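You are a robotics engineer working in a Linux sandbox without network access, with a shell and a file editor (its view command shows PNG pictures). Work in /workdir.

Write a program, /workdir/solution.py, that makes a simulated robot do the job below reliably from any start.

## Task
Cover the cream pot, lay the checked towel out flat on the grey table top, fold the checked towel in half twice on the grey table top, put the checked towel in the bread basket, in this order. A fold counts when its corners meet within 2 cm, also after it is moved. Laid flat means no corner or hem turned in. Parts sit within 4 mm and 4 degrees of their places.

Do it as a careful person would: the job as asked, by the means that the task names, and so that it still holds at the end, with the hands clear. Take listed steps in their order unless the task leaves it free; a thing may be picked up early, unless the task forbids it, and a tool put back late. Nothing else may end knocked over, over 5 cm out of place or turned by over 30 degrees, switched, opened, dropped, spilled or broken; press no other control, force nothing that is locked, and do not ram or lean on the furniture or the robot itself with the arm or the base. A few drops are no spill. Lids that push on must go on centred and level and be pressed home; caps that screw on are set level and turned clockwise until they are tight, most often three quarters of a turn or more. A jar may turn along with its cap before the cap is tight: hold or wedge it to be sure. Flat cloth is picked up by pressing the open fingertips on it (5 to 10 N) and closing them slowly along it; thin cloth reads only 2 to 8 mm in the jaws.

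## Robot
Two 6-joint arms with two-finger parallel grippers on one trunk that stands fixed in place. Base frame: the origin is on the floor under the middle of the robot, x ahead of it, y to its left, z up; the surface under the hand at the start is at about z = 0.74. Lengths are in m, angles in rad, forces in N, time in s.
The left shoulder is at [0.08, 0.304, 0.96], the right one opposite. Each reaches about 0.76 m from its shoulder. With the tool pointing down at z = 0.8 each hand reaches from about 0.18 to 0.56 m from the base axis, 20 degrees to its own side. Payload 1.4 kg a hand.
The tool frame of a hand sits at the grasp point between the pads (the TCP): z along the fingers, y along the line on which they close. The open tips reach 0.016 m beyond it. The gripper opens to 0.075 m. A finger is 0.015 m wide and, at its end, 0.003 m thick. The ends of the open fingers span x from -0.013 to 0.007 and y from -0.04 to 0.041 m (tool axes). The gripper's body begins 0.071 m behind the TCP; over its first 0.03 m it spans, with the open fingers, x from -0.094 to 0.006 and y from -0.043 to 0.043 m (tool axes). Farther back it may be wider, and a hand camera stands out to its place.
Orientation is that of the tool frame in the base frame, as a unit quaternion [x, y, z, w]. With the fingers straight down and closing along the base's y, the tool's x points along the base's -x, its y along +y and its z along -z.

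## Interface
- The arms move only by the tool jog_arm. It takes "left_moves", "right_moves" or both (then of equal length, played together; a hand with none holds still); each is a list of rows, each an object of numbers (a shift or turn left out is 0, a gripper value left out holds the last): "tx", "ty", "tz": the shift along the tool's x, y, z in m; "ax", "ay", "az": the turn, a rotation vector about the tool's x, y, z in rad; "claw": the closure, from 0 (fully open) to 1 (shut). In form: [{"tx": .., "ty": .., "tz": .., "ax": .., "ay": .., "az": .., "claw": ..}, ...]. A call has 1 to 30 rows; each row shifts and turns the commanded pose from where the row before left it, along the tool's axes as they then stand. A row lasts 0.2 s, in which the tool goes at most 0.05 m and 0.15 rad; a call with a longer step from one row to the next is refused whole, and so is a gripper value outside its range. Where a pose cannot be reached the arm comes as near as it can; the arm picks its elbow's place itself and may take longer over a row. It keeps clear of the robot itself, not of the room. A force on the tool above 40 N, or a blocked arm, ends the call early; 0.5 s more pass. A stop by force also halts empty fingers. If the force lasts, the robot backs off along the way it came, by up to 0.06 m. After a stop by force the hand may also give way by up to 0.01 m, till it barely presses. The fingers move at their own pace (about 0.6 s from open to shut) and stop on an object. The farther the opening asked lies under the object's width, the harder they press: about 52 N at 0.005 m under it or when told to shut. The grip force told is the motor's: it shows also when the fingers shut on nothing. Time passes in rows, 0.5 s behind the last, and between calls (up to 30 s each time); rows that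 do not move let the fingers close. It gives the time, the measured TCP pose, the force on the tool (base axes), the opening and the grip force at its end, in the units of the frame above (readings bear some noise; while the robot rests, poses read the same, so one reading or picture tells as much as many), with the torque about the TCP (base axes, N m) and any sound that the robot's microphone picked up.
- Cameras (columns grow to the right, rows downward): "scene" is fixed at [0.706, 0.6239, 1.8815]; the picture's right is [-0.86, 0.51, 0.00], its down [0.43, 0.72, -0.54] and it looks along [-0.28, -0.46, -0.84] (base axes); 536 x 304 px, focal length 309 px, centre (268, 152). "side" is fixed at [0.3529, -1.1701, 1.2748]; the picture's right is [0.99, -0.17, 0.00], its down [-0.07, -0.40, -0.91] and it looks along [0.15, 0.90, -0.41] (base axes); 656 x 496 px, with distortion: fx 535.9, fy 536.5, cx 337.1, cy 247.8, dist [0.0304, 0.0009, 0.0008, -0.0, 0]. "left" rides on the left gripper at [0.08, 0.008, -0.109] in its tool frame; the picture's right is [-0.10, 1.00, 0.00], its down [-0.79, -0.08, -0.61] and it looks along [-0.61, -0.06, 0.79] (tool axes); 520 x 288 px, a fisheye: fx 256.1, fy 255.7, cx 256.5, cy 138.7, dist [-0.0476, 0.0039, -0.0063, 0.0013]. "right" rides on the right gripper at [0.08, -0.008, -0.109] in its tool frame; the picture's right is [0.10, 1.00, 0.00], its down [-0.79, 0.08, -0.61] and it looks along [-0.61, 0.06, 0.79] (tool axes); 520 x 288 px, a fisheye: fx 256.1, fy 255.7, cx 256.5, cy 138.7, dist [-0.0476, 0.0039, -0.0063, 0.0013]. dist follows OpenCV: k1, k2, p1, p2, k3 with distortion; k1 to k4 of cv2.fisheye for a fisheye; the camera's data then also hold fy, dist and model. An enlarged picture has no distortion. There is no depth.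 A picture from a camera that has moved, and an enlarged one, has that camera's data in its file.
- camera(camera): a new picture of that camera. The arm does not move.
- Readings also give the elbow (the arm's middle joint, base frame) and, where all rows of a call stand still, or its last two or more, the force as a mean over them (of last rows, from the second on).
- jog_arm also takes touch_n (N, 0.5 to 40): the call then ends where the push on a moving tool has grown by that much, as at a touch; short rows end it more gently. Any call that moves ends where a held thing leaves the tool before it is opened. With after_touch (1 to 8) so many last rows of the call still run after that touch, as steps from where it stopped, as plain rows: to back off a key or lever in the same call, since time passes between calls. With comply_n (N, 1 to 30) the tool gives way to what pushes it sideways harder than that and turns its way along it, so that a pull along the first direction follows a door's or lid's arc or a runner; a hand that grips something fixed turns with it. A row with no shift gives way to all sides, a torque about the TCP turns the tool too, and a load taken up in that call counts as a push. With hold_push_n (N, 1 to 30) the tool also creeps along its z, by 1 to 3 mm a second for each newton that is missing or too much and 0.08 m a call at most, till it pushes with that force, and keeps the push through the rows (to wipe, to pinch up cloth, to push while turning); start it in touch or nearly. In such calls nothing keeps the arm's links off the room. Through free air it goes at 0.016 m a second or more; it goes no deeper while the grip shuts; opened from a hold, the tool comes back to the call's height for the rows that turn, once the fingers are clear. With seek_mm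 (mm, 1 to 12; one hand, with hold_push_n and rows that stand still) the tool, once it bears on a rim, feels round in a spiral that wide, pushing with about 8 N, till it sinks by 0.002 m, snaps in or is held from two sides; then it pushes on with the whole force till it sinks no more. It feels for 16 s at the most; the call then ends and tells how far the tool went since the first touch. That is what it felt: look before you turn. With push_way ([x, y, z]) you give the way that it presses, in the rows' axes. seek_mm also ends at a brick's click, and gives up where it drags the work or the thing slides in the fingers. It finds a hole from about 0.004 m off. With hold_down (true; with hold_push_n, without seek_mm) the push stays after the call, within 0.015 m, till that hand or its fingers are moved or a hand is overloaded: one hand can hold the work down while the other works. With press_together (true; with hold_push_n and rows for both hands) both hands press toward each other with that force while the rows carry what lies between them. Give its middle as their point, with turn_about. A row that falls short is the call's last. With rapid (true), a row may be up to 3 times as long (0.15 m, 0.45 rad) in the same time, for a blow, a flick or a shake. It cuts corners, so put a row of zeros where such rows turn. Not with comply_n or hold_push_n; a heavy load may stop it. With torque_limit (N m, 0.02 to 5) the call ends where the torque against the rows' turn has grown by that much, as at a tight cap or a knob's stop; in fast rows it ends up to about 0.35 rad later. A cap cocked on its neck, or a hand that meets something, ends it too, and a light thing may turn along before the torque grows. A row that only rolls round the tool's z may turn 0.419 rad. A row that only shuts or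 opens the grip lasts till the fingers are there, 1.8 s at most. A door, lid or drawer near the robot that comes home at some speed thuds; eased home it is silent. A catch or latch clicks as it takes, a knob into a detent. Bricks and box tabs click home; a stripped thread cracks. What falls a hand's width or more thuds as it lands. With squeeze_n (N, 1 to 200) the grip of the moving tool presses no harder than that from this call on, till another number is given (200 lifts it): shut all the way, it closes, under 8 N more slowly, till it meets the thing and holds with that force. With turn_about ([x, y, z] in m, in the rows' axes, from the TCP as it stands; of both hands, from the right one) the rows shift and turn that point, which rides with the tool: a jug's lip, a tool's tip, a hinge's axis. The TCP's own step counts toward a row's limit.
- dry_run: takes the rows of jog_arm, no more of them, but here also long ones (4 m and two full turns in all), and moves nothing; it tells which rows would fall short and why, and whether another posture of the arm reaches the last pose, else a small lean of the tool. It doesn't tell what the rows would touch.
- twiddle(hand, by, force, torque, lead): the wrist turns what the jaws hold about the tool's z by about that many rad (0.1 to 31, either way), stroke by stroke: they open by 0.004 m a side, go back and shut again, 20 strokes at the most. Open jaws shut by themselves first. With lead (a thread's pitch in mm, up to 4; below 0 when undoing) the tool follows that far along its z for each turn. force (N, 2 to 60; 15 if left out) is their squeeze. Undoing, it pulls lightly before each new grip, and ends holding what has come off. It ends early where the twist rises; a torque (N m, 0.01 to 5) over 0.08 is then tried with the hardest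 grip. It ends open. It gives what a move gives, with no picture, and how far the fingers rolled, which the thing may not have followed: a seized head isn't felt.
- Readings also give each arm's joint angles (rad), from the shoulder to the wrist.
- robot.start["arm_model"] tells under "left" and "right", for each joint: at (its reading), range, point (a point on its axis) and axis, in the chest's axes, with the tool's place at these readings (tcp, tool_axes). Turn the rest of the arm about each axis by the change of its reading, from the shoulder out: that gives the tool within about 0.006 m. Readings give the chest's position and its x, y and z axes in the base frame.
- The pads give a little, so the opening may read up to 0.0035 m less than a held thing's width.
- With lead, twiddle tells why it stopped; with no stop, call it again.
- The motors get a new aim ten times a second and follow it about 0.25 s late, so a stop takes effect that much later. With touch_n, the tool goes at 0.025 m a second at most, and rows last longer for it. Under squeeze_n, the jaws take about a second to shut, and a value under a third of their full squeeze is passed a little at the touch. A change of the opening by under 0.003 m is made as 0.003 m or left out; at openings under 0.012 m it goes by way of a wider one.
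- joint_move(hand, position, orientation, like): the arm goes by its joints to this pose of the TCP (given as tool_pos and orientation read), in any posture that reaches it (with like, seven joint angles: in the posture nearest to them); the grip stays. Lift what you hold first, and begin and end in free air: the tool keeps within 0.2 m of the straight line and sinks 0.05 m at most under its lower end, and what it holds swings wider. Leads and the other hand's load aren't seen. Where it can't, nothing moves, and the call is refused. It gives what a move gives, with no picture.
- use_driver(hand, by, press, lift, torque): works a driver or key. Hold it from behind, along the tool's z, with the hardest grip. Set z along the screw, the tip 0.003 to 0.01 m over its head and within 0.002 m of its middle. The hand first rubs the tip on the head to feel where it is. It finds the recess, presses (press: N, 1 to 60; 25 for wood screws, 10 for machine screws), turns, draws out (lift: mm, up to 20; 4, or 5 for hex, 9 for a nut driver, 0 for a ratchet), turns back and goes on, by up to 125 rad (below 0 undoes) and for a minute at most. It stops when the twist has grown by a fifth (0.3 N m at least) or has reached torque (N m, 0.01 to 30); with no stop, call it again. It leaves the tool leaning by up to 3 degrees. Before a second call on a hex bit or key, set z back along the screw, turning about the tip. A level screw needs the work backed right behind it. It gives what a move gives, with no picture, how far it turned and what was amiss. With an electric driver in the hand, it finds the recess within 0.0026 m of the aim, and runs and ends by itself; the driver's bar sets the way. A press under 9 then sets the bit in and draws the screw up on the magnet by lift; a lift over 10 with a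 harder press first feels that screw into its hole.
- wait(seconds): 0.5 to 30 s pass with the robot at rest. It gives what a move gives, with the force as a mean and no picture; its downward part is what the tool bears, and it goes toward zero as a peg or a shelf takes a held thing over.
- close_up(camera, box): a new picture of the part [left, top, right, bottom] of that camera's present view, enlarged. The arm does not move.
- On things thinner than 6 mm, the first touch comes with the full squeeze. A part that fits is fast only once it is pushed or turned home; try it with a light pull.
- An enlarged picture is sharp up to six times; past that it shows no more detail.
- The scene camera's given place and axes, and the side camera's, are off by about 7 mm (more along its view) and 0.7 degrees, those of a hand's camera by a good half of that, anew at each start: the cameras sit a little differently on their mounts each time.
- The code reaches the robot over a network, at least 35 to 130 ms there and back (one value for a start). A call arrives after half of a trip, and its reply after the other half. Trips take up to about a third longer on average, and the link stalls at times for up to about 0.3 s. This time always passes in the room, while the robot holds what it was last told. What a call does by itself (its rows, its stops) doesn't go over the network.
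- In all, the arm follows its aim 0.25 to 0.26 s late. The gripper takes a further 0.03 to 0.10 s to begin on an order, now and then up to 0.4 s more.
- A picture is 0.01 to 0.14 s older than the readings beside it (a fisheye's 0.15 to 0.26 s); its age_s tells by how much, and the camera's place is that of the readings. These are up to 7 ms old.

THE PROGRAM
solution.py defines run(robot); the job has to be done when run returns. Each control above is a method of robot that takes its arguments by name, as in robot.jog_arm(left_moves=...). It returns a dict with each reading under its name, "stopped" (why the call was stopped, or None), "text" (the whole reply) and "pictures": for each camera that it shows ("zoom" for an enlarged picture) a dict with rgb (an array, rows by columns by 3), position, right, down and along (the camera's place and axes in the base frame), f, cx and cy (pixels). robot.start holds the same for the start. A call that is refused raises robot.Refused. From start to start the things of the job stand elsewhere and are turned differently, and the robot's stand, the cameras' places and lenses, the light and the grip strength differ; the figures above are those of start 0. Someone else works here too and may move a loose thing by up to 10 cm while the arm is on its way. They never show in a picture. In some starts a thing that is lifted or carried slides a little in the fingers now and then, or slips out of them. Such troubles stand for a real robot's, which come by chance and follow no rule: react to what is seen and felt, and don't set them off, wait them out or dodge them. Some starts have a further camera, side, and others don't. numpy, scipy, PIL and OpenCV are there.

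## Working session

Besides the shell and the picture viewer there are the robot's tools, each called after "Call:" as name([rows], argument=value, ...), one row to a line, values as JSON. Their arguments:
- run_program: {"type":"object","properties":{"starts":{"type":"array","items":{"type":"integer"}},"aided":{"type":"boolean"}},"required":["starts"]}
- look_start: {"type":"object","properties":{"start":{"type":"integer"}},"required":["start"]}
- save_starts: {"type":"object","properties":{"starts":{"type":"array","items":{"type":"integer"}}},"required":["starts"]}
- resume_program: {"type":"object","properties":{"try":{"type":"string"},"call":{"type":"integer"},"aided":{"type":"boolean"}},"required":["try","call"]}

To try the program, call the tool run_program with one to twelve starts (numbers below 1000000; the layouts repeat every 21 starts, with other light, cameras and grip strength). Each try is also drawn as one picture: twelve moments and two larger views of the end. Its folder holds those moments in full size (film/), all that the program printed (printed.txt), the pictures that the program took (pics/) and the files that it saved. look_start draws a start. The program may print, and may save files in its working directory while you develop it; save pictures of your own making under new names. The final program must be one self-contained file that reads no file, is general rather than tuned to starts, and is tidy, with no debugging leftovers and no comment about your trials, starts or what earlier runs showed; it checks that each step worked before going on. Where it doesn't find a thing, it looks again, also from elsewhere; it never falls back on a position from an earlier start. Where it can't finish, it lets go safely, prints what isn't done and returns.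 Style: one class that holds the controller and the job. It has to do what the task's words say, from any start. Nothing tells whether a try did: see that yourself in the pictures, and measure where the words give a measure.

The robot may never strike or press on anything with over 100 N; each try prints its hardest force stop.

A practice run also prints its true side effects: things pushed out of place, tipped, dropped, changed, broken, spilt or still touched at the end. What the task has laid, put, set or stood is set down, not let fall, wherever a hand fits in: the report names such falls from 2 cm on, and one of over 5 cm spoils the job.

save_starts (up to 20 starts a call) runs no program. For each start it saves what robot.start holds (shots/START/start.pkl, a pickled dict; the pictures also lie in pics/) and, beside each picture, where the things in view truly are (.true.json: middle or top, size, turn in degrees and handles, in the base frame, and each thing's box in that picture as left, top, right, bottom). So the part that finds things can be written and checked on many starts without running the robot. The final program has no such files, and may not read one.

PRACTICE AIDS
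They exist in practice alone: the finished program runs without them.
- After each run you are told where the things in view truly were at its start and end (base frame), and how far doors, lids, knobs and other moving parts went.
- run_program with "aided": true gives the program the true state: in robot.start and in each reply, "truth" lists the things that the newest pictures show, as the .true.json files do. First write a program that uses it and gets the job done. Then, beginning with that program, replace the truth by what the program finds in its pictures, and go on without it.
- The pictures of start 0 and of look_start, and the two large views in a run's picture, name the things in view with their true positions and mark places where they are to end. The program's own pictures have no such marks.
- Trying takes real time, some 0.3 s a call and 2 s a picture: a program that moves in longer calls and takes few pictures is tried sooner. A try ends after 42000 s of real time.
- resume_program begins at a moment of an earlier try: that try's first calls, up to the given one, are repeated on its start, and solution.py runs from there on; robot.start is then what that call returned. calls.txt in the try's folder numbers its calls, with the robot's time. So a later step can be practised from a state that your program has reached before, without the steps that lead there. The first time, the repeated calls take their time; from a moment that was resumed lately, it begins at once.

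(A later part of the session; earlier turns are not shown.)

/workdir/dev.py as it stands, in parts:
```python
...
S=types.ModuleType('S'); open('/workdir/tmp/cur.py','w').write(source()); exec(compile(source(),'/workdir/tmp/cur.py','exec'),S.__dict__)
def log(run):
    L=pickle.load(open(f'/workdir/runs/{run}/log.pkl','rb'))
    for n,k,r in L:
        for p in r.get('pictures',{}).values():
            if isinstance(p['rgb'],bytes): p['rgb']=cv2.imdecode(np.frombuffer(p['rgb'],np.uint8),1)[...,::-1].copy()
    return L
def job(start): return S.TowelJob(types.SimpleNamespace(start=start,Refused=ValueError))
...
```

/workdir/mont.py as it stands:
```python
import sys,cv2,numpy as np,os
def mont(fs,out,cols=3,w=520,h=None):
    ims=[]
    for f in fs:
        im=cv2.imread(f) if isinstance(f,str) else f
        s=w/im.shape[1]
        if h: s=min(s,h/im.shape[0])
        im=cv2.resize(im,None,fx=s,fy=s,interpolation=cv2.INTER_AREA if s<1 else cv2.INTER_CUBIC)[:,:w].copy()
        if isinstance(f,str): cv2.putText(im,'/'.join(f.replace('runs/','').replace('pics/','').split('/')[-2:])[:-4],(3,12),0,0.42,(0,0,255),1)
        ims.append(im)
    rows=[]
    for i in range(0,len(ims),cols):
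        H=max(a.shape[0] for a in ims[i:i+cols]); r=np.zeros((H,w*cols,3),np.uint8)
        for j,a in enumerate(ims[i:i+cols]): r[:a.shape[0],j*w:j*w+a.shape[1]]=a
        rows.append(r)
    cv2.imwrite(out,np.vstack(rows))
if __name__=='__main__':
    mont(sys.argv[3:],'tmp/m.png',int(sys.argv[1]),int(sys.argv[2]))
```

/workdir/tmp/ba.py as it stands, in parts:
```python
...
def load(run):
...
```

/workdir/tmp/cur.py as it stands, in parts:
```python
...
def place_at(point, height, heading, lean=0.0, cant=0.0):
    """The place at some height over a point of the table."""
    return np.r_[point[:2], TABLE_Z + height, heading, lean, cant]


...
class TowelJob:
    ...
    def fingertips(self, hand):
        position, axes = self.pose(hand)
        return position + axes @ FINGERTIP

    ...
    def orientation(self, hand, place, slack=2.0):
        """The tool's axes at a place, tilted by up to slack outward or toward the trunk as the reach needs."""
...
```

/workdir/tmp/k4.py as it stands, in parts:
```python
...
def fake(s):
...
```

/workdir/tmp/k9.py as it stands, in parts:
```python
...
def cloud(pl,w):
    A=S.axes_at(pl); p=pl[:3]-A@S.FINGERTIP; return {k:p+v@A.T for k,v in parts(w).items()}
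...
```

```bash
cd /workdir; sed -n '/def second_courses/,/def checked/p' src_038/50_fold.py; cat tmp/k7.py tmp/k9.py tmp/ed.py
```

```text
    def second_courses(self, places):
        """Courses on which both hands, close together on the second crease, trail it over a free part of the table."""
        span = places["left"][:2] - places["right"][:2]
        steps = ((1, 0.235), (1, 0.21), (0.72, 0.185), (0.46, 0.135), (0.12, 0.055), (0, 0.024))
        choices = itertools.product(np.arange(10) * 0.15, np.arange(0.28, 0.44, 0.02), np.arange(-0.14, 0.16, 0.02))
        for slack, (angle, x, y) in itertools.product((0.15, 0.3, 0.45), sorted(choices, key=lambda choice: norm((np.array(choice) - [1, 0.33, 0]) * [0.2, 1, 1]))):
            end, along, back = np.array([x, y]), way(angle), -across(way(angle))
            ground = end + np.linspace(-0.04, 0.31, 10)[:, None, None] * back + np.linspace(-0.1, 0.1, 5)[:, None] * along
            if (outside(self.board, BOARD_HALF, ground).min() < 0.005 or self.off_basket(ground).min() < 0.02
                    or (abs(self.on_table(ground)) > TABLE_HALF).any()):
                continue
            courses = {hand: [place_at(end + 0.3 * share * back + SIDE[hand] * norm(span) / 2 * along, height, place[3] + angle - bearing(span),
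                                       place[4], 0.1 * (1 - share) - 0.15 * angle * share) + ASIDE * (hand == "left")
                              for share, height in steps] for hand, place in places.items()}
            if (all(self.orientation(hand, place, slack) is not None for hand in HANDS for place in courses[hand])
                    and self.grasp_place("right", end + 0.19 * back + 0.062 * along, back + along, 0.15) is not None):
                self.note("slack", slack)
                return courses
        raise RuntimeError("there is no room for the second fold")

    def fold_across(self, towel):
        """Pinch up the strip's middle at the open hems, lean that hand aside, take the crease's other end and trail it out."""
        ahead, aside = self.frame_of(towel)[1:]
        crease = self.crease_of(towel, ahead, unit(aside), TOWEL_LONG)
        courses = self.second_courses(crease.places)
        self.note("courses", {hand: course[-1] for hand, course in courses.items()})
        self.park("right")
        self.pinch_crease(crease, ["left"], FULL_OPENING)
        self.move({"left": [shifted(self.place["left"], -0.012 * unit(aside)) + ASIDE]}, pace=0.02)
        self.note("shot2", "aside")
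        near = {"right": crease.places["right"]}
        self.hover(near, 0.05)
        self.press(near, 0.0015, 3)
        self.note("ridge", "right")
        self.catch_crease(near, 0.05)
        self.trail(courses)
        return self.checked(self.overlook(self.on_table(courses["left"][2])[1]), TOWEL_LONG / 2, TOWEL_SHORT / 2)

    def checked(self, towel, long, short):
import sys,traceback,time; sys.path.insert(0,'.'); sys.path.insert(0,'tmp')
from k4 import *
from k9 import parts
from scipy.spatial.distance import cdist
body=np.vstack([v[::2] for v in parts(.04).values()])
for s in map(int,sys.argv[1:]) if sys.argv[1:] else [k for k in range(21) if k!=3]:
    J=fake(s); bad=[]; info=[]
    def rect(m,u,a,b):
        d=S.GRID-m; k=(abs(d@u)<a)&(abs(d@S.across(u))<b); return N(seen=k|True,blue=0,area=1,mask=k,points=S.GRID[k],weave=k*1j,corners=[],colours=np.zeros(3))
    def t(name,seen,f):
        J.towel_in=lambda v:seen; J.place={h:S.place_at([0.3,.3*S.SIDE[h]],.28,0) for h in S.HANDS}; J.aimed={h:J.command(h,J.place[h]) for h in S.HANDS}
        try: return f()
        except (RuntimeError,ValueError) as e:
            fr=[q.name for q in traceback.extract_tb(e.__traceback__)][2:]; bad.append(f'{name}/{"/".join(q for q in fr if q not in("move","<listcomp>","command"))}: {str(e)}')
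    J.same_corner=lambda t,c:c
    J.reach_of=lambda t,p,d:((t.points-p)[abs((t.points-p)@S.across(d))<.02]@d).max(); J.level=lambda h:0; J.phase_of=lambda *a:np.exp(1.33j); J.mapped=lambda *a:(0,True); J.miss=lambda *a:0.; J.opening=lambda h:.003; J.blueness=lambda v:0; J.checked=lambda t,*a:t; J.find_basket=lambda v:True
    J.last=None; fo=J.follow; J.gap=9; J.marks={}
    def note(*a):
        if a[0] in('setting','pinched'): J.marks.setdefault(a[0],[]).append({h:(J.place[h].copy(),J.tilt_needed(h,J.place[h])) for h in (a[1:] if a[0]=='setting' else a[1])})
    J.note=note
    def follow(paths,claw=None,**k):
        for i in range(len(next(iter(paths.values())))):
            P=[(lambda p:p[0]+body@p[1].T)(paths[h][i] if h in paths else J.aimed[h]) for h in S.HANDS]; J.gap=min(J.gap,cdist(*P).min())
        fo(paths,claw,**k)
    J.follow=follow; u=S.way(J.table_turn)
    flat=rect(J.spot(-.173,J.centre),u,.165,.236); t('f1',flat,lambda:J.fold_lengthwise(flat))
    e=J.marks['setting'][0]; m=(e['left'][0]+e['right'][0])[:2]/2+.058*u
    if os.environ.get('M'): m=np.array(eval(os.environ['M']))
    strip=rect(m,u,.086,.24); J.gap=9; J.marks={}; t('f2',strip,lambda:J.fold_across(strip)); gap=J.gap
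    info+=['strip',m.round(3),'pinch',[(h[0],p[0][[0,1,3,4]].round(2).tolist()) for d in J.marks.get('pinched',[]) for h,p in d.items()],'end tilt',[round(float(p[1]),2) for d in J.marks.get('setting',[]) for p in d.values()],'gap',round(gap,3)]
    pack=rect(m+.118*S.across(u),u,.086,.122); t('basket',pack,lambda:J.put_in_basket(pack))
    print(s,J.table_middle.round(3),*info,*[b for b in bad if 'does not lie in the b' not in b],sorted(set(map(str,J.jumps)))[:3],flush=True)
import sys; sys.path.insert(0,'.'); sys.path.insert(0,'tmp')
from dev import *
from scipy.spatial.distance import cdist
g=lambda *a:np.array(np.meshgrid(*a)).reshape(3,-1).T
def parts(w):
    ring=np.array([[np.cos(a),np.sin(a)] for a in np.linspace(0,6.28,16)])
    return dict(body=g(np.linspace(-.094,.006,11),np.linspace(-.043,.043,9),[-.071,-.086,-.101]),
     motor=np.vstack([np.c_[ring*.036+[-.044,0],np.full(16,z)] for z in np.linspace(-.11,-.28,9)]),
     cam=g([.065,.08,.095],[-.02,0,.02],[-.095,-.11,-.125]),stalk=np.linspace([.08,0,-.12],[0,0,-.2],8),
     finger=np.vstack([g(np.linspace(-.013-(.016-z)*.75,.007,4),[-w/2-(.016-z)*.2,-w/2,w/2,w/2+(.016-z)*.2],[z]) for z in np.linspace(.016,-.07,6)]))
def cloud(pl,w):
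    A=S.axes_at(pl); p=pl[:3]-A@S.FINGERTIP; return {k:p+v@A.T for k,v in parts(w).items()}
def gap(L,Rr,w=.06):
    a,b=cloud(L,.003),cloud(Rr,w); return min((round(cdist(a[i],b[j]).min()*1000),i,j) for i in a for j in b), round((min(v[:,2].min() for k,v in a.items() if k!='finger')-.74)*1000)
if __name__=='__main__':
  L=S.place_at([.464,-.01],.023,0,.15,-.8)
  for h in (.095,.065,0): print('real',h,gap(L,S.place_at([.327,-.006],h,0,0)))
  for ca in (-.8,-1.0,-1.15):
    for yaw in (0,-.4,.4):
      for le in (0,.15):
        for ll in (.15,0):
          L=S.place_at([.464,-.012],.035,yaw,ll,ca)
          print(ca,yaw,'Rlean',le,'Llean',ll,[gap(L,S.place_at([.327,0],h,0,le)) for h in (.08,0)])
"""rep(old,new), meth(name,new): edit whichever src part holds it; failures are printed, not raised"""
import glob,re
F=sorted(glob.glob('/workdir/src/[0-9]*.py'))
def rep(a,b):
    hit=[(f,open(f).read()) for f in F if a in open(f).read()]
    if len(hit)!=1 or hit[0][1].count(a)!=1: return print('FAILED',[(f,s.count(a)) for f,s in hit],a[:90])
    open(hit[0][0],'w').write(hit[0][1].replace(a,b))
def meth(name,new):
    for f in F:
        s=open(f).read(); m=re.search(r'(    @staticmethod\n)?    def '+name+r'\(.*?\n(?=    def |    @|    # ---|\Z)',s,re.S)
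        if m: return open(f,'w').write(s[:m.start()]+(new.strip('\n')+'\n\n' if new.strip() else '')+s[m.end():]) and None
    print('FAILED',name)
```

```bash
cd /workdir; export OMP_NUM_THREADS=1; cat > tmp/k10.py <<'E'
import sys; sys.path.insert(0,'.'); sys.path.insert(0,'tmp')
from k9 import *
def gap2(L,Rr,wl,wr):
    a,b=cloud(L,wl),cloud(Rr,wr); return min((round(cdist(a[i],b[j]).min()*1000),i,j) for i in a for j in b)
for d in (.125,.135):
  for ll in (0,.15,.3):
    for rl in (0,.15):
      print(d,'Llean',ll,'Rlean',rl,[(c,gap2(S.place_at([.32+d,0],.007,0,ll,0),S.place_at([.32,0],.02,-rl*np.tan(c/2),rl*c/np.tan(c),c),.038,.003)) for c in (.8,.95,1.1,1.2)])
print('ref accepted',gap2(S.place_at([.464,-.012],.035,0,.15,-1.1),S.place_at([.324,0],0,0,0),.003,.06),'refused',gap2(S.place_at([.464,-.01],.023,0,.15,-.8),S.place_at([.327,-.006],.095,0,0),.003,.06))
E
python3 tmp/k10.py; cat tmp/k4.py | head -40; sed -n '/def take_ridge/,/def fold_across/p' src_046/50_fold.py | head -5; cat src/20_camera.py | sed -n 1,75p
```

```text
0.125 Llean 0 Rlean 0 [(0.8, (14, 'cam', 'body')), (0.95, (25, 'body', 'body')), (1.1, (29, 'body', 'body')), (1.2, (34, 'body', 'body'))]
0.125 Llean 0 Rlean 0.15 [(0.8, (17, 'cam', 'body')), (0.95, (32, 'cam', 'body')), (1.1, (47, 'cam', 'body')), (1.2, (52, 'body', 'body'))]
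0.125 Llean 0.15 Rlean 0 [(0.8, (8, 'body', 'body')), (0.95, (10, 'body', 'body')), (1.1, (20, 'body', 'body')), (1.2, (26, 'body', 'body'))]
0.125 Llean 0.15 Rlean 0.15 [(0.8, (15, 'cam', 'body')), (0.95, (27, 'body', 'body')), (1.1, (36, 'body', 'body')), (1.2, (44, 'body', 'body'))]
0.125 Llean 0.3 Rlean 0 [(0.8, (1, 'body', 'body')), (0.95, (5, 'body', 'body')), (1.1, (17, 'body', 'body')), (1.2, (23, 'body', 'body'))]
0.125 Llean 0.3 Rlean 0.15 [(0.8, (6, 'body', 'body')), (0.95, (15, 'body', 'body')), (1.1, (28, 'body', 'body')), (1.2, (37, 'body', 'body'))]
0.135 Llean 0 Rlean 0 [(0.8, (14, 'cam', 'body')), (0.95, (29, 'cam', 'body')), (1.1, (38, 'body', 'body')), (1.2, (42, 'body', 'body'))]
0.135 Llean 0 Rlean 0.15 [(0.8, (18, 'cam', 'body')), (0.95, (33, 'cam', 'body')), (1.1, (48, 'cam', 'body')), (1.2, (57, 'cam', 'body'))]
0.135 Llean 0.15 Rlean 0 [(0.8, (13, 'cam', 'body')), (0.95, (20, 'body', 'body')), (1.1, (27, 'body', 'body')), (1.2, (32, 'body', 'body'))]
0.135 Llean 0.15 Rlean 0.15 [(0.8, (16, 'cam', 'body')), (0.95, (30, 'cam', 'body')), (1.1, (42, 'cam', 'body')), (1.2, (50, 'body', 'body'))]
0.135 Llean 0.3 Rlean 0 [(0.8, (4, 'body', 'body')), (0.95, (6, 'body', 'body')), (1.1, (17, 'body', 'body')), (1.2, (25, 'body', 'body'))]
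0.135 Llean 0.3 Rlean 0.15 [(0.8, (14, 'cam', 'body')), (0.95, (20, 'body', 'body')), (1.1, (33, 'body', 'body')), (1.2, (40, 'body', 'body'))]
ref accepted (26, 'cam', 'finger') refused (25, 'cam', 'finger')
"""kinematic walk-through of the stations with a fake robot"""
import sys,traceback; sys.path.insert(0,'.')
from dev import *
L=log('014_start2'); N=types.SimpleNamespace
def fake(s):
    J=job(L[0][2]); th=truth(s); T=th['grey table top']; B=th['basket']; J.table_middle=np.array(T['top'][:2]); J.table_turn=np.radians(T['yaw']+90)
    J.basket=np.r_[B['top'][:2],np.radians(B['yaw']+90)]; a=J.basket[2]-J.table_turn; J.basket_edge=J.on_table(J.basket)[1]+abs(np.sin(a))*0.15+np.cos(a)*0.1175; J.centre=np.clip(J.on_table(np.array([.4,0]))[1],0.29,0.345); J.board_edge=.003; J.board=np.r_[J.spot(.05,.355),J.table_turn]; J.lane=max(-.17,J.abreast(.35)); J.inset2=.04; J.pot=np.r_[J.spot(.05,.305),.803,0,0]; J.lid=J.pot.copy()
    J.jumps=[]
    def follow(paths,claw=None,**k):
        for h,p in paths.items():
            for a,b in zip([J.aimed[h]]+p[:-1],p):
                j=S.norm(S.turn_between(a[1],b[1])); 
                if j>0.45 and len(p)>2: J.jumps.append((traceback.extract_stack()[-3].name,h,round(j,2),b[0].round(2).tolist()))
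            J.aimed[h]=p[-1]
        if k.get('rapid'): J.rap=[(np.diff([q[0] for q in p],axis=0)*1000).round().tolist() for p in paths.values()]
    J.follow=follow; J.settle=lambda *a,**k:None; J.holds=lambda h:True; J.note=lambda *a:None; J.look=lambda *a:None; J.fingertips=lambda h:J.place[h][:3].copy()
    return J
if __name__=='__main__':
  for s in map(int,sys.argv[1:]) if sys.argv[1:] else (0,1,2,4,6,12,13,14,15):
    J=fake(s); C=lambda x,y,a:N(tip=J.spot(x,y),inward=S.way(a),likeness=1)
    def rectangle(x0,x1,y0,y1):
        T_=J.on_table(S.GRID); m=(T_[...,0]>x0)&(T_[...,0]<x1)&(T_[...,1]>y0)&(T_[...,1]<y1)
        return N(mask=m,points=S.GRID[m],weave=m*1j,corners=[C(x1,y1,-2.36),C(x1,y0,2.36),C(x0,y1,-.78),C(x0,y0,.78)])
    c=J.centre; flat=rectangle(-.338,-.008,c-.235,c+.235); bad=[]
    def t(name,seen,f):
        J.towel_in=lambda v:seen() if callable(seen) else seen; J.place={h:S.place_at([0.3,.3*S.SIDE[h]],.28,0) for h in S.HANDS}; J.aimed={h:J.command(h,J.place[h]) for h in S.HANDS}
        try: return f()
        except (RuntimeError,ValueError) as e:
            fr=[q.name for q in traceback.extract_tb(e.__traceback__)][2:]; bad.append(f'{name}/{"/".join(q for q in fr if q not in("move","<listcomp>","command"))}: {str(e)[4:].replace(" hand cannot reach","")}')
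    heap=rectangle(-.24,-.06,.35,.53); t('look',flat,lambda:J.overlook()); t('look2',flat,lambda:J.overlook(c-.35))
    J.same_corner=lambda t,c:c
    for A in S.HANDS:
        def tail(l):
            y=J.on_table(J.place[A])[1]; return rectangle(-.19,-.15,*sorted((y,y-S.SIDE[A]*l)))
        t('heap'+A,lambda:tail(.3),lambda:(J.take_corner(S.OTHER[A],(J.draw_out(A,S.HEAP_HANG),J.set_down(A))[0])))
        J.backward={h:0 for h in S.HANDS}
        t('rope'+A,lambda:tail(.44),lambda:(J.take_corner(S.OTHER[A],J.draw_out(A,S.CORNER_HANG)),J.stretch()))
    t('heap',heap,lambda:J.take_heap('left',heap))
    near=rectangle(max(-.338,.19-J.table_middle[0]),-.008,c-.235,c+.235)
    for far in (0,1): t(f'spread{far}',near,lambda:(J.take_hem(N(corners=dict(zip(S.HANDS,near.corners[2-2*far:])))),J.stretch(),J.spread(.445,far,False)))
    # ------------------------------------------------------------------ cameras and their calibration

    def view_of(self, camera, picture):
        """A picture with its camera's pose, corrected if the camera rides on a hand."""
        view = dict(picture, camera=camera, axes=np.c_[picture["right"], picture["down"], picture["along"]])
        if camera in HANDS:
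            offset, tilt = self.told_mount[camera]
            axes = Rotation.from_matrix(view["axes"] @ tilt.T).as_matrix()
            view.update(reading=(view["position"] - axes @ offset, axes), opening=self.opening(camera))
            self.locate(view)
        return view

    def locate(self, view):
        position, axes = view["tool"] = self.corrected(view["camera"], *view["reading"])
        offset, tilt = self.mount[view["camera"]]
        view.update(position=position + axes @ offset, axes=axes @ tilt)

    def look(self, camera, box=None):
        if box is None:
            return self.view_of(camera, self.robot.camera(camera=camera)["pictures"][camera])
        return self.view_of(camera, self.robot.close_up(camera=camera, box=box)["pictures"]["zoom"])

    def look_at(self, hand, point, radius):
        """A hand's enlarged picture of what lies within a radius of a point."""
        view = dict(self.robot.start["pictures"][hand], camera=hand, reading=self.reading(hand))
        self.locate(view)
        size = np.array(view["rgb"].shape[1::-1])
        middle, half = np.clip(project(view, point[:3]), 0, size), radius * view["f"] / norm(point[:3] - view["position"])
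        return self.look(hand, np.clip([middle - half, middle + half], 0, size).astype(int).ravel().tolist())

    def regard(self, hand, point, distance, swing=0.0):
        """Point the fingers at something from a distance, so that the camera sees it clear of them."""
        for lean in np.arange(0, 1, 0.05):
            place = np.r_[point[:3], bearing(point[:2] - SHOULDER[hand][:2]) + swing, lean, 0]
            place[:3] -= distance * axes_at(place)[:, 2]
            if self.orientation(hand, place, 0.1) is not None:
                break
        self.move({hand: [self.raised(hand), place]}, claw=0, rest=2)

    @staticmethod
    def gripper_in(views):
        """What stays dark in all of a hand's views: its own gripper and the rim of the lens."""
        light = np.percentile([view["rgb"].max(2) for view in views], 80, axis=0)
        return light < 0.62 * np.median(light[:90, 130:390])

    @staticmethod
    def finger_peaks(gripper):
        """The two pixels at which the open fingers end."""
        labels = ndimage.label(gripper)[0]
        rows, columns = np.nonzero(labels[:200, 120:400] == np.bincount(labels[gripper]).argmax())
        peaks = []
        for half in (columns < 140, columns >= 140):
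            top = half & (rows <= rows[half].min() + 1)
            peaks.append([120 + columns[top].mean(), rows[half].min() - 0.5])
        return np.array(peaks)

    @staticmethod
    def matches(views, grippers):
        """Rows of two views' numbers and their sight lines to one and the same feature."""
        sift = cv2.SIFT_create(900, contrastThreshold=0.015)
        features = []
        for view in views:
            grey = cv2.resize(cv2.cvtColor(view["rgb"], cv2.COLOR_RGB2GRAY), None, fx=2, fy=2, interpolation=cv2.INTER_CUBIC)
            free = ~ndimage.binary_dilation(grippers[view["camera"]], iterations=5)
            points, marks = sift.detectAndCompute(grey, cv2.resize(free.astype(np.uint8), None, fx=2, fy=2))
            pixels = (np.array([point.pt for point in points]) - 0.75) / 2
            features.append((sight_lines(view, pixels), np.sqrt(marks / marks.sum(1, keepdims=True))))
        rows = []
        for first, second in itertools.combinations(range(len(views)), 2):
            (lines, marks), (other_lines, other_marks) = features[first], features[second]
            unlike = 1 - marks @ other_marks.T
            best, two = unlike.argmin(1), np.partition(unlike, 1, axis=1)
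            sure = np.flatnonzero((two[:, 0] < 0.52 * two[:, 1]) & (unlike.argmin(0)[best] == np.arange(len(best))))
            if len(sure) >= 8:
                rows += [np.r_[first, second, lines[k], other_lines[best[k]]] for k in sure[::len(sure) // 60 + 1]]
```

```bash
cd /workdir; for r in 050 051 052 053; do echo == $r; cut -c1-230 runs/${r}_start106/out.txt | head -12; done; grep -n "RIDGE\|gaps\|shot2\|FOLDED\|hem" runs/049_start106/out.txt | cut -c1-220
```

```text
== 050
[2 367s 8r] restored 049_start106
[4 369s 26r] raised [[-3, -4, -1], [-1, -3, -5], [-3, -391, 0], [1, 390, 4]] top 0.834 [ 0.324 -0.003  0.817] 0.0045
[8 373s 44r] free [[-2, -4, -1], [-1, -3, -5], [-3, -391, 0], [2, 390, 4]] top 0.77 [ 0.46  -0.003  0.872] 0.0597
[9 373s 45r] 0.022 [ 0.429  0.001  0.74  -0.     0.     0.   ]
[15 378s 56r] over [[-2, -4, -1], [-1, -3, -5], [-3, -391, 0], [2, 390, 4]] top 0.77 [0.428 0.002 0.772] 0.0597
[17 379s 59r] gripped [[-2, -4, -1], [-1, -3, -5], [-3, -391, 0], [2, 390, 4]] top 0.77 [0.43  0.    0.771] 0.0
[19 382s 65r] hang [[-2, -4, -1], [-1, -3, -5], [-3, -391, 0], [2, 390, 4]] top 0.77 [0.431 0.    0.995] 0.0
[19 382s 65r] end
== 051
[2 367s 8r] restored 049_start106
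[4 369s 23r] raised [[-3, -5, -1], [-1, -3, -5], [-1, -428, 0], [-1, 426, 4]] top 0.811 [ 0.325 -0.006  0.794] 0.0045
[8 372s 36r] free [[-3, -5, -1], [-1, -3, -5], [-1, -428, 0], [-1, 426, 4]] top 0.779 [ 0.461 -0.005  0.84 ] 0.0597
[9 372s 37r] 0.033 [0.44  0.001 0.74  0.    0.05  0.   ]
[15 377s 49r] over [[-3, -5, -1], [-1, -3, -5], [-1, -428, 0], [-1, 426, 4]] top 0.779 [0.438 0.003 0.761] 0.0597
[17 378s 56r] gripped [[-6, -9, -1], [-1, -3, -5], [0, -427, 0], [-5, 421, 4]] top 0.777 [0.439 0.002 0.761] 0.0099
[19 381s 82r] hang [[-76, -187, -62], [-88, 201, -47], [6, -391, -1], [6, 3, -14]] top 1.013 [0.443 0.002 0.991] 0.0099
[19 381s 82r] end
== 052
[2 367s 12r] restored 049_start106
[4 369s 34r] raised [[-2, -4, -1], [-1, -3, -5], [-1, -439, 0], [0, 438, 4]] top 0.802 [ 0.326 -0.006  0.785] 0.0045
[8 372s 59r] free [[-2, -4, -1], [-1, -3, -5], [-1, -439, 0], [0, 438, 4]] top 0.779 [ 0.46  -0.004  0.83 ] 0.0597
[9 372s 61r] 0.037000000000000005 [0.444 0.001 0.74  0.    0.05  0.   ]
[15 378s 86r] [ 0.447 -0.002  0.757]
[18 379s 103r] over [[-2, -4, -1], [-1, -3, -5], [-1, -439, 0], [0, 438, 4]] top 0.778 [0.443 0.002 0.745] 0.0297
[20 385s 165r] gripped [[-9, -15, 0], [-13, 8, -3], [-2, -436, 0], [6, 413, 3]] top 0.781 [0.442 0.002 0.744] 0.0039
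[22 388s 194r] hang [[2, 3, -20], [-7, -30, -29], [-2, -3, 0], [11, 36, 9]] top 1.026 [0.443 0.001 0.993] 0.0039
[22 388s 194r] end
== 053
[2 367s 13r] restored 049_start106
[4 368s 28r] raised [[-3, -4, -1], [-2, -3, -5], [1, -455, 0], [-2, 454, 4]] top 0.787 [ 0.326 -0.006  0.77 ] 0.0045
[8 372s 48r] free [[-3, -4, -1], [-2, -3, -5], [1, -455, 0], [-2, 454, 4]] top 0.774 [ 0.461 -0.003  0.817] 0.0597
[9 372s 49r] 0.040999999999999995 [0.448 0.001 0.74  0.    0.1   0.   ]
[15 378s 68r] [ 0.45  -0.001  0.753]
[18 379s 82r] over [[-3, -4, -1], [-2, -3, -5], [1, -455, 0], [-2, 454, 4]] top 0.774 [0.447 0.001 0.747] 0.0378
[20 380s 101r] gripped [[-2, -4, -1], [-2, -2, -4], [5, -442, 0], [-5, 440, 3]] top 0.778 [0.446 0.001 0.745] 0.0036
[22 383s 157r] hang [[76, 42, 1], [-14, -18, -9], [2, -13, 2], [88, 73, 8]] top 1.017 [0.448 0.001 0.993] 0.0033
[22 383s 157r] end
6:[26 366s 281r] RIDGE [0.0045] [array([0.315, 0.002, 0.75 ])]
8:[27 368s 307r] shot2 raised
9:[29 368s 312r]   gaps [[-2, -4, -1], [-2, -3, -5], [1, -437, 0], [-1, 436, 4]] [array([ 0.323, -0.005,  0.785])]
10:[32 371s 340r] hem 0.034 [0.431 0.001] [ 0.439  0.001  0.74  -0.005  0.05   0.   ] 0.7406
11:[37 376s 359r] RIDGE [0.0597] [array([0.439, 0.001, 0.752])]
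13:[38 377s 370r] shot2 gripped 0.003
14:[40 377s 373r]   gaps [[-10, -17, -1], [-12, 12, -3], [2, -431, 0], [0, 402, 2]] [array([0.44 , 0.   , 0.755])]
15:[42 380s 414r] shot2 lifted
16:[44 380s 417r]   gaps [[-3, 16, -24], [-17, -19, -29], [7, -2, 5], [7, 37, 0]] [array([0.44 , 0.002, 1.009])]
17:[45 385s 480r] shot2 hangs
18:[47 385s 484r]   gaps [[-4, 3, -23], [-8, -29, -30], [6, 4, 6], [-2, 28, 1]] [array([0.36 , 0.432, 1.015])]
19:[49 392s 611r] shot2 down
20:[51 392s 615r]   gaps [[-10, 19, 3], [-18, 17, -4], [10, -3, 1], [-2, 5, 6]] [array([0.505, 0.076, 0.77 ])]
23:[60 402s 690r] FOLDED 0.269 [14.2 14.4] GAP [[-11, 19, 3], [-18, 17, -4], [9, -3, 1], [-2, 5, 6]] OUT [[382, 55, 748], [544, 41, 755], [548, 288, 745], [392, 287, 749]]
```

```bash
cd /workdir; export OMP_NUM_THREADS=1; cat dev.py; cat > tmp/fl.py <<'E'
import sys,glob,pickle; sys.path.insert(0,'.')
from dev import *
for d in sorted(glob.glob('runs/034_start*')):
    try: L=log(d[5:]); J=job(L[0][2]); J.__dict__.update(pickle.load(open(d+'/job.pkl','rb')))
    except Exception as e: print(d,e); continue
    out={'left':[],'right':[]}
    for n,k,r in L:
        if n=='jog_arm' and 'hold_push_n' in k:
            J.state=r
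            for h in S.HANDS:
                if h+'_moves' in k:
                    p=J.fingertips(h); out[h].append((round(p[0],2),round(p[1],2),round((p[2]-.74)*1000)))
    print(d[-3:],*[h[0]+' '+str([z for x,y,z in out[h]]) for h in out])
E
python3 tmp/fl.py
```

```text
"""offline helpers"""
import glob,pickle,json,sys,os,types,numpy as np,cv2
from mont import mont
np.set_printoptions(precision=4,suppress=True,linewidth=200)
def source(): return ''.join(open(f).read() for f in sorted(glob.glob('/workdir/src/[0-9]*.py')))
S=types.ModuleType('S'); open('/workdir/tmp/cur.py','w').write(source()); exec(compile(source(),'/workdir/tmp/cur.py','exec'),S.__dict__)
def log(run):
    L=pickle.load(open(f'/workdir/runs/{run}/log.pkl','rb'))
    for n,k,r in L:
        for p in r.get('pictures',{}).values():
            if isinstance(p['rgb'],bytes): p['rgb']=cv2.imdecode(np.frombuffer(p['rgb'],np.uint8),1)[...,::-1].copy()
    return L
def job(start): return S.TowelJob(types.SimpleNamespace(start=start,Refused=ValueError))
def truth(s):
    th={}
    for f in glob.glob(f'/workdir/shots/{s%21}/pics/*.true.json')+glob.glob(f'/workdir/shots/{s%21+21}/pics/*.true.json'):
        for t in json.load(open(f))['things']: th[t['name']]=t
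    return th
def rect(c,size,yaw,z):
    a=np.radians(yaw); R=np.array([[np.cos(a),-np.sin(a)],[np.sin(a),np.cos(a)]])
    C=np.array([[-1,-1],[1,-1],[1,1],[-1,1],[-1,-1]])*np.array(size[:2])/2@R.T+c[:2]
    P=np.vstack([np.linspace(C[i],C[i+1],40) for i in range(4)]); return np.c_[P,np.full(len(P),z)]
def draw(v,pts=(),k=1,col=(0,0,255),r=1,im=None):
    if im is None: im=cv2.resize(v['rgb'][...,::-1],None,fx=k,fy=k,interpolation=cv2.INTER_CUBIC).copy()
    for P in pts:
        for u in S.project(v,np.reshape(P,(-1,3))):
            if abs(u).max()<1e4: cv2.circle(im,(int((u[0]+.5)*k),int((u[1]+.5)*k)),r,col,-1)
    return im
def outlines(th):
    a=np.linspace(0,6.3,40); c=th['sour cream pot']['centre']; T=th['grey table top']; B=th['basket']; Sb=th['serving board']
    return np.c_[c[0]+.037*np.cos(a),c[1]+.037*np.sin(a),a*0+.803],rect(T['top'],T['size'],T['yaw'],.74),rect(B['top'],[.235,.305],B['yaw']+90,.785),rect(Sb['centre'],Sb['size'],Sb['yaw'],.748)
def replay(run):
    """job with calibration and all views {call: view}"""
    L=log(run); J=job(L[0][2]); V={}
    for i,(n,k,r) in enumerate(L):
        if 'left_tool_pos' in r: J.state=r
        if n in('camera','close_up'): V[i]=J.view_of(k['camera'],r['pictures'].get('zoom') or r['pictures'][k['camera']])
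    f=f'/workdir/runs/{run}/cal.pkl'
    if os.path.exists(f): J.joint_error,J.base_error,J.mount=pickle.load(open(f,'rb'))
    else:
        J.calibrate([v for v in V.values() if v['camera'] in S.HANDS and v.get('model')=='fisheye'][:12 if run<'014' else 16]); pickle.dump((J.joint_error,J.base_error,J.mount),open(f,'wb'))
    for v in V.values():
        if v['camera'] in S.HANDS: J.locate(v)
    return J,V,L
def heat(x,lo,hi): return cv2.applyColorMap(np.clip((np.nan_to_num(x,nan=lo)-lo)/(hi-lo)*255,0,255).astype(np.uint8),cv2.COLORMAP_JET)
def show_towel(t,k=2,pts=(),box=None,dots=()):
    im=np.clip(np.exp(t.colours)*140,0,255).astype(np.uint8)[...,::-1]*t.seen[...,None]
    c=t.points.mean(0); lo,hi=(np.array([c[0]-.23,c[1]-.33]),np.array([c[0]+.23,c[1]+.33])) if box is None else map(np.array,box)
    i0=np.maximum(((lo-S.GRID[0,0])/S.CELL).astype(int),0); i1=((hi-S.GRID[0,0])/S.CELL).astype(int)
    cut=lambda a:cv2.resize(a[i0[0]:i1[0],i0[1]:i1[1]],None,fx=k,fy=k,interpolation=cv2.INTER_LINEAR)
    im=cut(im.astype(np.uint8)).copy(); m=cut(t.mask.astype(np.uint8)*255)>127; im[m^S.ndimage.binary_erosion(m)]=(0,255,255)
    px=lambda p:tuple((((np.array(p[:2])-S.GRID[0,0])/S.CELL-i0+.5)*k).astype(int)[::-1].tolist())
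    for c in t.corners: cv2.circle(im,px(c.tip),4,(0,0,255),1); cv2.line(im,px(c.tip),px(c.tip+c.inward*.025),(0,0,255),2)
    for p in pts: cv2.drawMarker(im,px(p),(0,255,0),cv2.MARKER_TILTED_CROSS,9,2)
    for p in dots: cv2.circle(im,px(p),4,(255,0,255),-1)
    return im[::-1,::-1].copy()
def scene_job(run):
    J,V,L=replay(run); th={}
    for n,k,r in L:
        for t in r.get('truth',[]): th.setdefault(t['name'],t)
    T=th['grey table top']; J.table_middle=np.array(T['top'][:2]); J.table_turn=np.radians(T['yaw']+90); J.note=lambda *a:None
    J.pot=np.r_[J.spot(.05,.305),.803,0,0]; J.lid=J.pot.copy(); J.board_edge=.003
    B=th['basket']; J.basket=np.r_[B['top'][:2],np.radians(B['yaw']+90)]; J.centre=np.clip(J.on_table(np.array([.4,0]))[1],0.26,0.345)
    a=J.basket[2]-J.table_turn; J.basket_edge=J.on_table(J.basket)[1]+abs(np.sin(a))*0.15+np.cos(a)*0.1175
    return J,V,L
def corners_at(L,i):
    for n,k,r in L[i::-1]:
        for t in r.get('truth',[]):
            if t['name']=='checked towel': return np.array(t['own_corners'])
    return []
def towel_at(J,V,L,i,**k):
    """map from the hand views that end at or just before call i"""
    j=max(q for q in V if q<=i and V[q]['camera'] in S.HANDS); hv=lambda q:q in V and V[q]['camera'] in S.HANDS; vs=[V[j]]+([V[q] for q in (j-1,j-3,j-4) if hv(q)] if hv(j-1) else [])
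    t=J.towel_in(vs); return t,corners_at(L,j)
def label(im,s): cv2.putText(im,s,(3,14),0,0.5,(0,255,0),1); return im
def resumed_job(run):
    """job and views of a run that saved job.pkl (resumed or not)"""
    L=log(run); f=f'/workdir/runs/{run}/start.pkl'; J=job(pickle.load(open(f,'rb')) if os.path.exists(f) else L[0][2]); J.__dict__.update(pickle.load(open(f'/workdir/runs/{run}/job.pkl','rb'))); J.note=lambda *a:None; V={}
    if J.board is None: J.board=np.r_[J.spot(J.board_edge+.047,.355),J.table_turn]; J.lane=-.17
    for i,(n,k,r) in enumerate(L):
        if 'left_tool_pos' in r: J.state=r
        if n in('camera','close_up'): V[i]=J.view_of(k['camera'],r['pictures'].get('zoom') or r['pictures'][k['camera']])
    return J,V,L
def any_job(run): return resumed_job(run) if os.path.exists(f'/workdir/runs/{run}/job.pkl') else scene_job(run)
105 l [-5, -4, -3, -7, 3, 2, -7, -7, 1, -8, -8] r [-4, -4, 3, -3, -4, 4, 4, -4, 4, 4, -4]
106 l [3, -2, -1, -5, -1, -2, -2, -2, 0, 0] r [0, -1, -1, -1, 1, 0, 0, 0]
107 l [2, -4, -2, -7, -3, -7, 0, -3, -3, -4, -4, -4, -2, -2] r [1, 4, -1, -1, 1, 1, 0, 0, 0]
109 l [0, -1, -1, 2, 3, 5, -2] r [1, -2, 0, 2, 5, -1, 0]
111 l [6, 3, 3, 0, 0, 0, 3, 3, 2, 2, 2, 3, 3, 2] r [3, -2, 5, 3, 0, 2, 2, 2, 1, 1]
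113 l [3, 3, 1, 1, -2, 2, 0, 0, -3, 8] r [-4, -5, -2, -6]
114 l [-4, -5, -6, -3, -6, -6, -7, -4, -7] r [-3, -3, -2, -1, -4, -2, -3, 0]
117 l [1, 1, 0, -2, 2, 1, 1, 1, 1, 1, 0] r [3, -1, 1, 1, 1, 1, 0]
118 l [3, 0, 0, -2, 1, 0, 0, 0, 0, 1, 1, 0] r [2, -1, 2, 2, 2, 2, 1]
119 l [-4, -3, -3, -6, -5, -5, -5, -1, -3, -3, -4, -4, -4, -3, -3] r [-1, 0, 1, 0, 0, 0, -1, -1, -1]
120 l [4, 3, 1, -1, 10, -1, -2, -1, -2, 10, -1] r [9, 5, 13, 6, 5, 5, 5, 16, 5]
123 l [6, 3, 4, 0, 0, 0, -1, 12, 1, 0, 4, 3, 3, 3, 3, 3, 2] r [1, 0, -2, -1, 7, 7, 0, 7, -1, 0, 1, 1, 1, 1, 1]
```

```bash
cd /workdir; export OMP_NUM_THREADS=1; cat > tmp/k11.py <<'E'
import sys; sys.path.insert(0,'.'); sys.path.insert(0,'tmp')
from k4 import *
J=fake(1)
def leans(h,x,y,z,c,hd=0):
    ok=[l for l in np.arange(-.4,.8,.05) if J.orientation(h,S.place_at([x,y],z,hd-l*np.tan(c/2),l*(c/np.tan(c) if c else 1),c),0) is not None]
    return '%5.2f..%4.2f'%(ok[0],ok[-1]) if ok else '     -     '
P=[(0,.235),(.27,.235),(.19,.185),(.12,.135),(.03,.055),(0,.024),(-.04,.024)]
print(P)
for x in (.41,.45,.5):
    for c in (0,-.3,-.55): print('L',x,c,*[leans('left',x,y,z,c) for y,z in P])
    for c in (1.1,.8,.55): print('R',round(x-.13,2),c,*[leans('right',x-.13,y,z,c) for y,z in P])
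E
python3 tmp/k11.py
```

```text
[(0, 0.235), (0.27, 0.235), (0.19, 0.185), (0.12, 0.135), (0.03, 0.055), (0, 0.024), (-0.04, 0.024)]
L 0.41 0  0.35..0.80  0.10..0.80 -0.05..0.80 -0.15..0.80 -0.10..0.80 -0.05..0.80  0.05..0.80
L 0.41 -0.3  0.10..0.80  0.05..0.80 -0.10..0.80 -0.25..0.80 -0.30..0.80 -0.25..0.80 -0.15..0.80
L 0.41 -0.55 -0.10..0.80  0.10..0.80 -0.15..0.80 -0.30..0.80 -0.35..0.80 -0.35..0.80 -0.25..0.80
R 0.28 1.1 -0.40..0.70 -0.35..0.70 -0.40..0.40 -0.40..0.05 -0.40..-0.00 -0.40..-0.00 -0.40..-0.00
R 0.28 0.8 -0.40..0.80 -0.05..0.80 -0.40..0.50 -0.40..0.20 -0.40..-0.00 -0.40..-0.00 -0.40..-0.00
R 0.28 0.55 -0.40..0.80  0.60..0.80 -0.20..0.55 -0.40..0.30 -0.40..0.05 -0.40..-0.00 -0.40..-0.00
L 0.45 0  0.45..0.80  0.15..0.80  0.05..0.80 -0.00..0.80  0.05..0.80  0.10..0.80  0.25..0.80
L 0.45 -0.3  0.25..0.80  0.15..0.80 -0.05..0.80 -0.15..0.80 -0.10..0.80 -0.10..0.80 -0.00..0.80
L 0.45 -0.55  0.05..0.80  0.15..0.80 -0.05..0.80 -0.20..0.80 -0.20..0.80 -0.20..0.80 -0.10..0.80
R 0.32 1.1 -0.40..0.80 -0.25..0.80 -0.40..0.65 -0.40..0.35 -0.40..0.25 -0.40..0.25 -0.40..0.25
R 0.32 0.8 -0.40..0.80  0.10..0.80 -0.30..0.75 -0.40..0.45 -0.40..0.25 -0.40..0.25 -0.40..0.25
R 0.32 0.55 -0.30..0.80      -      -0.05..0.75 -0.35..0.50 -0.40..0.25 -0.40..0.25 -0.40..0.25
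L 0.5 0  0.65..0.80  0.25..0.80  0.15..0.80  0.15..0.80  0.25..0.80  0.30..0.80  0.40..0.80
L 0.5 -0.3  0.45..0.80  0.20..0.80  0.10..0.80  0.05..0.80  0.10..0.80  0.10..0.80  0.20..0.80
L 0.5 -0.55  0.25..0.80  0.20..0.80  0.05..0.80 -0.00..0.80 -0.00..0.80  0.10..0.80  0.05..0.80
R 0.37 1.1 -0.40..0.80 -0.05..0.80 -0.35..0.80 -0.40..0.75 -0.40..0.75 -0.40..0.65 -0.40..0.60
R 0.37 0.8 -0.30..0.80  0.30..0.80 -0.10..0.80 -0.35..0.75 -0.40..0.75 -0.40..0.75 -0.40..0.75
R 0.37 0.55 -0.20..0.80      -       0.15..0.80 -0.20..0.75 -0.40..0.75 -0.40..0.75 -0.40..0.75
```

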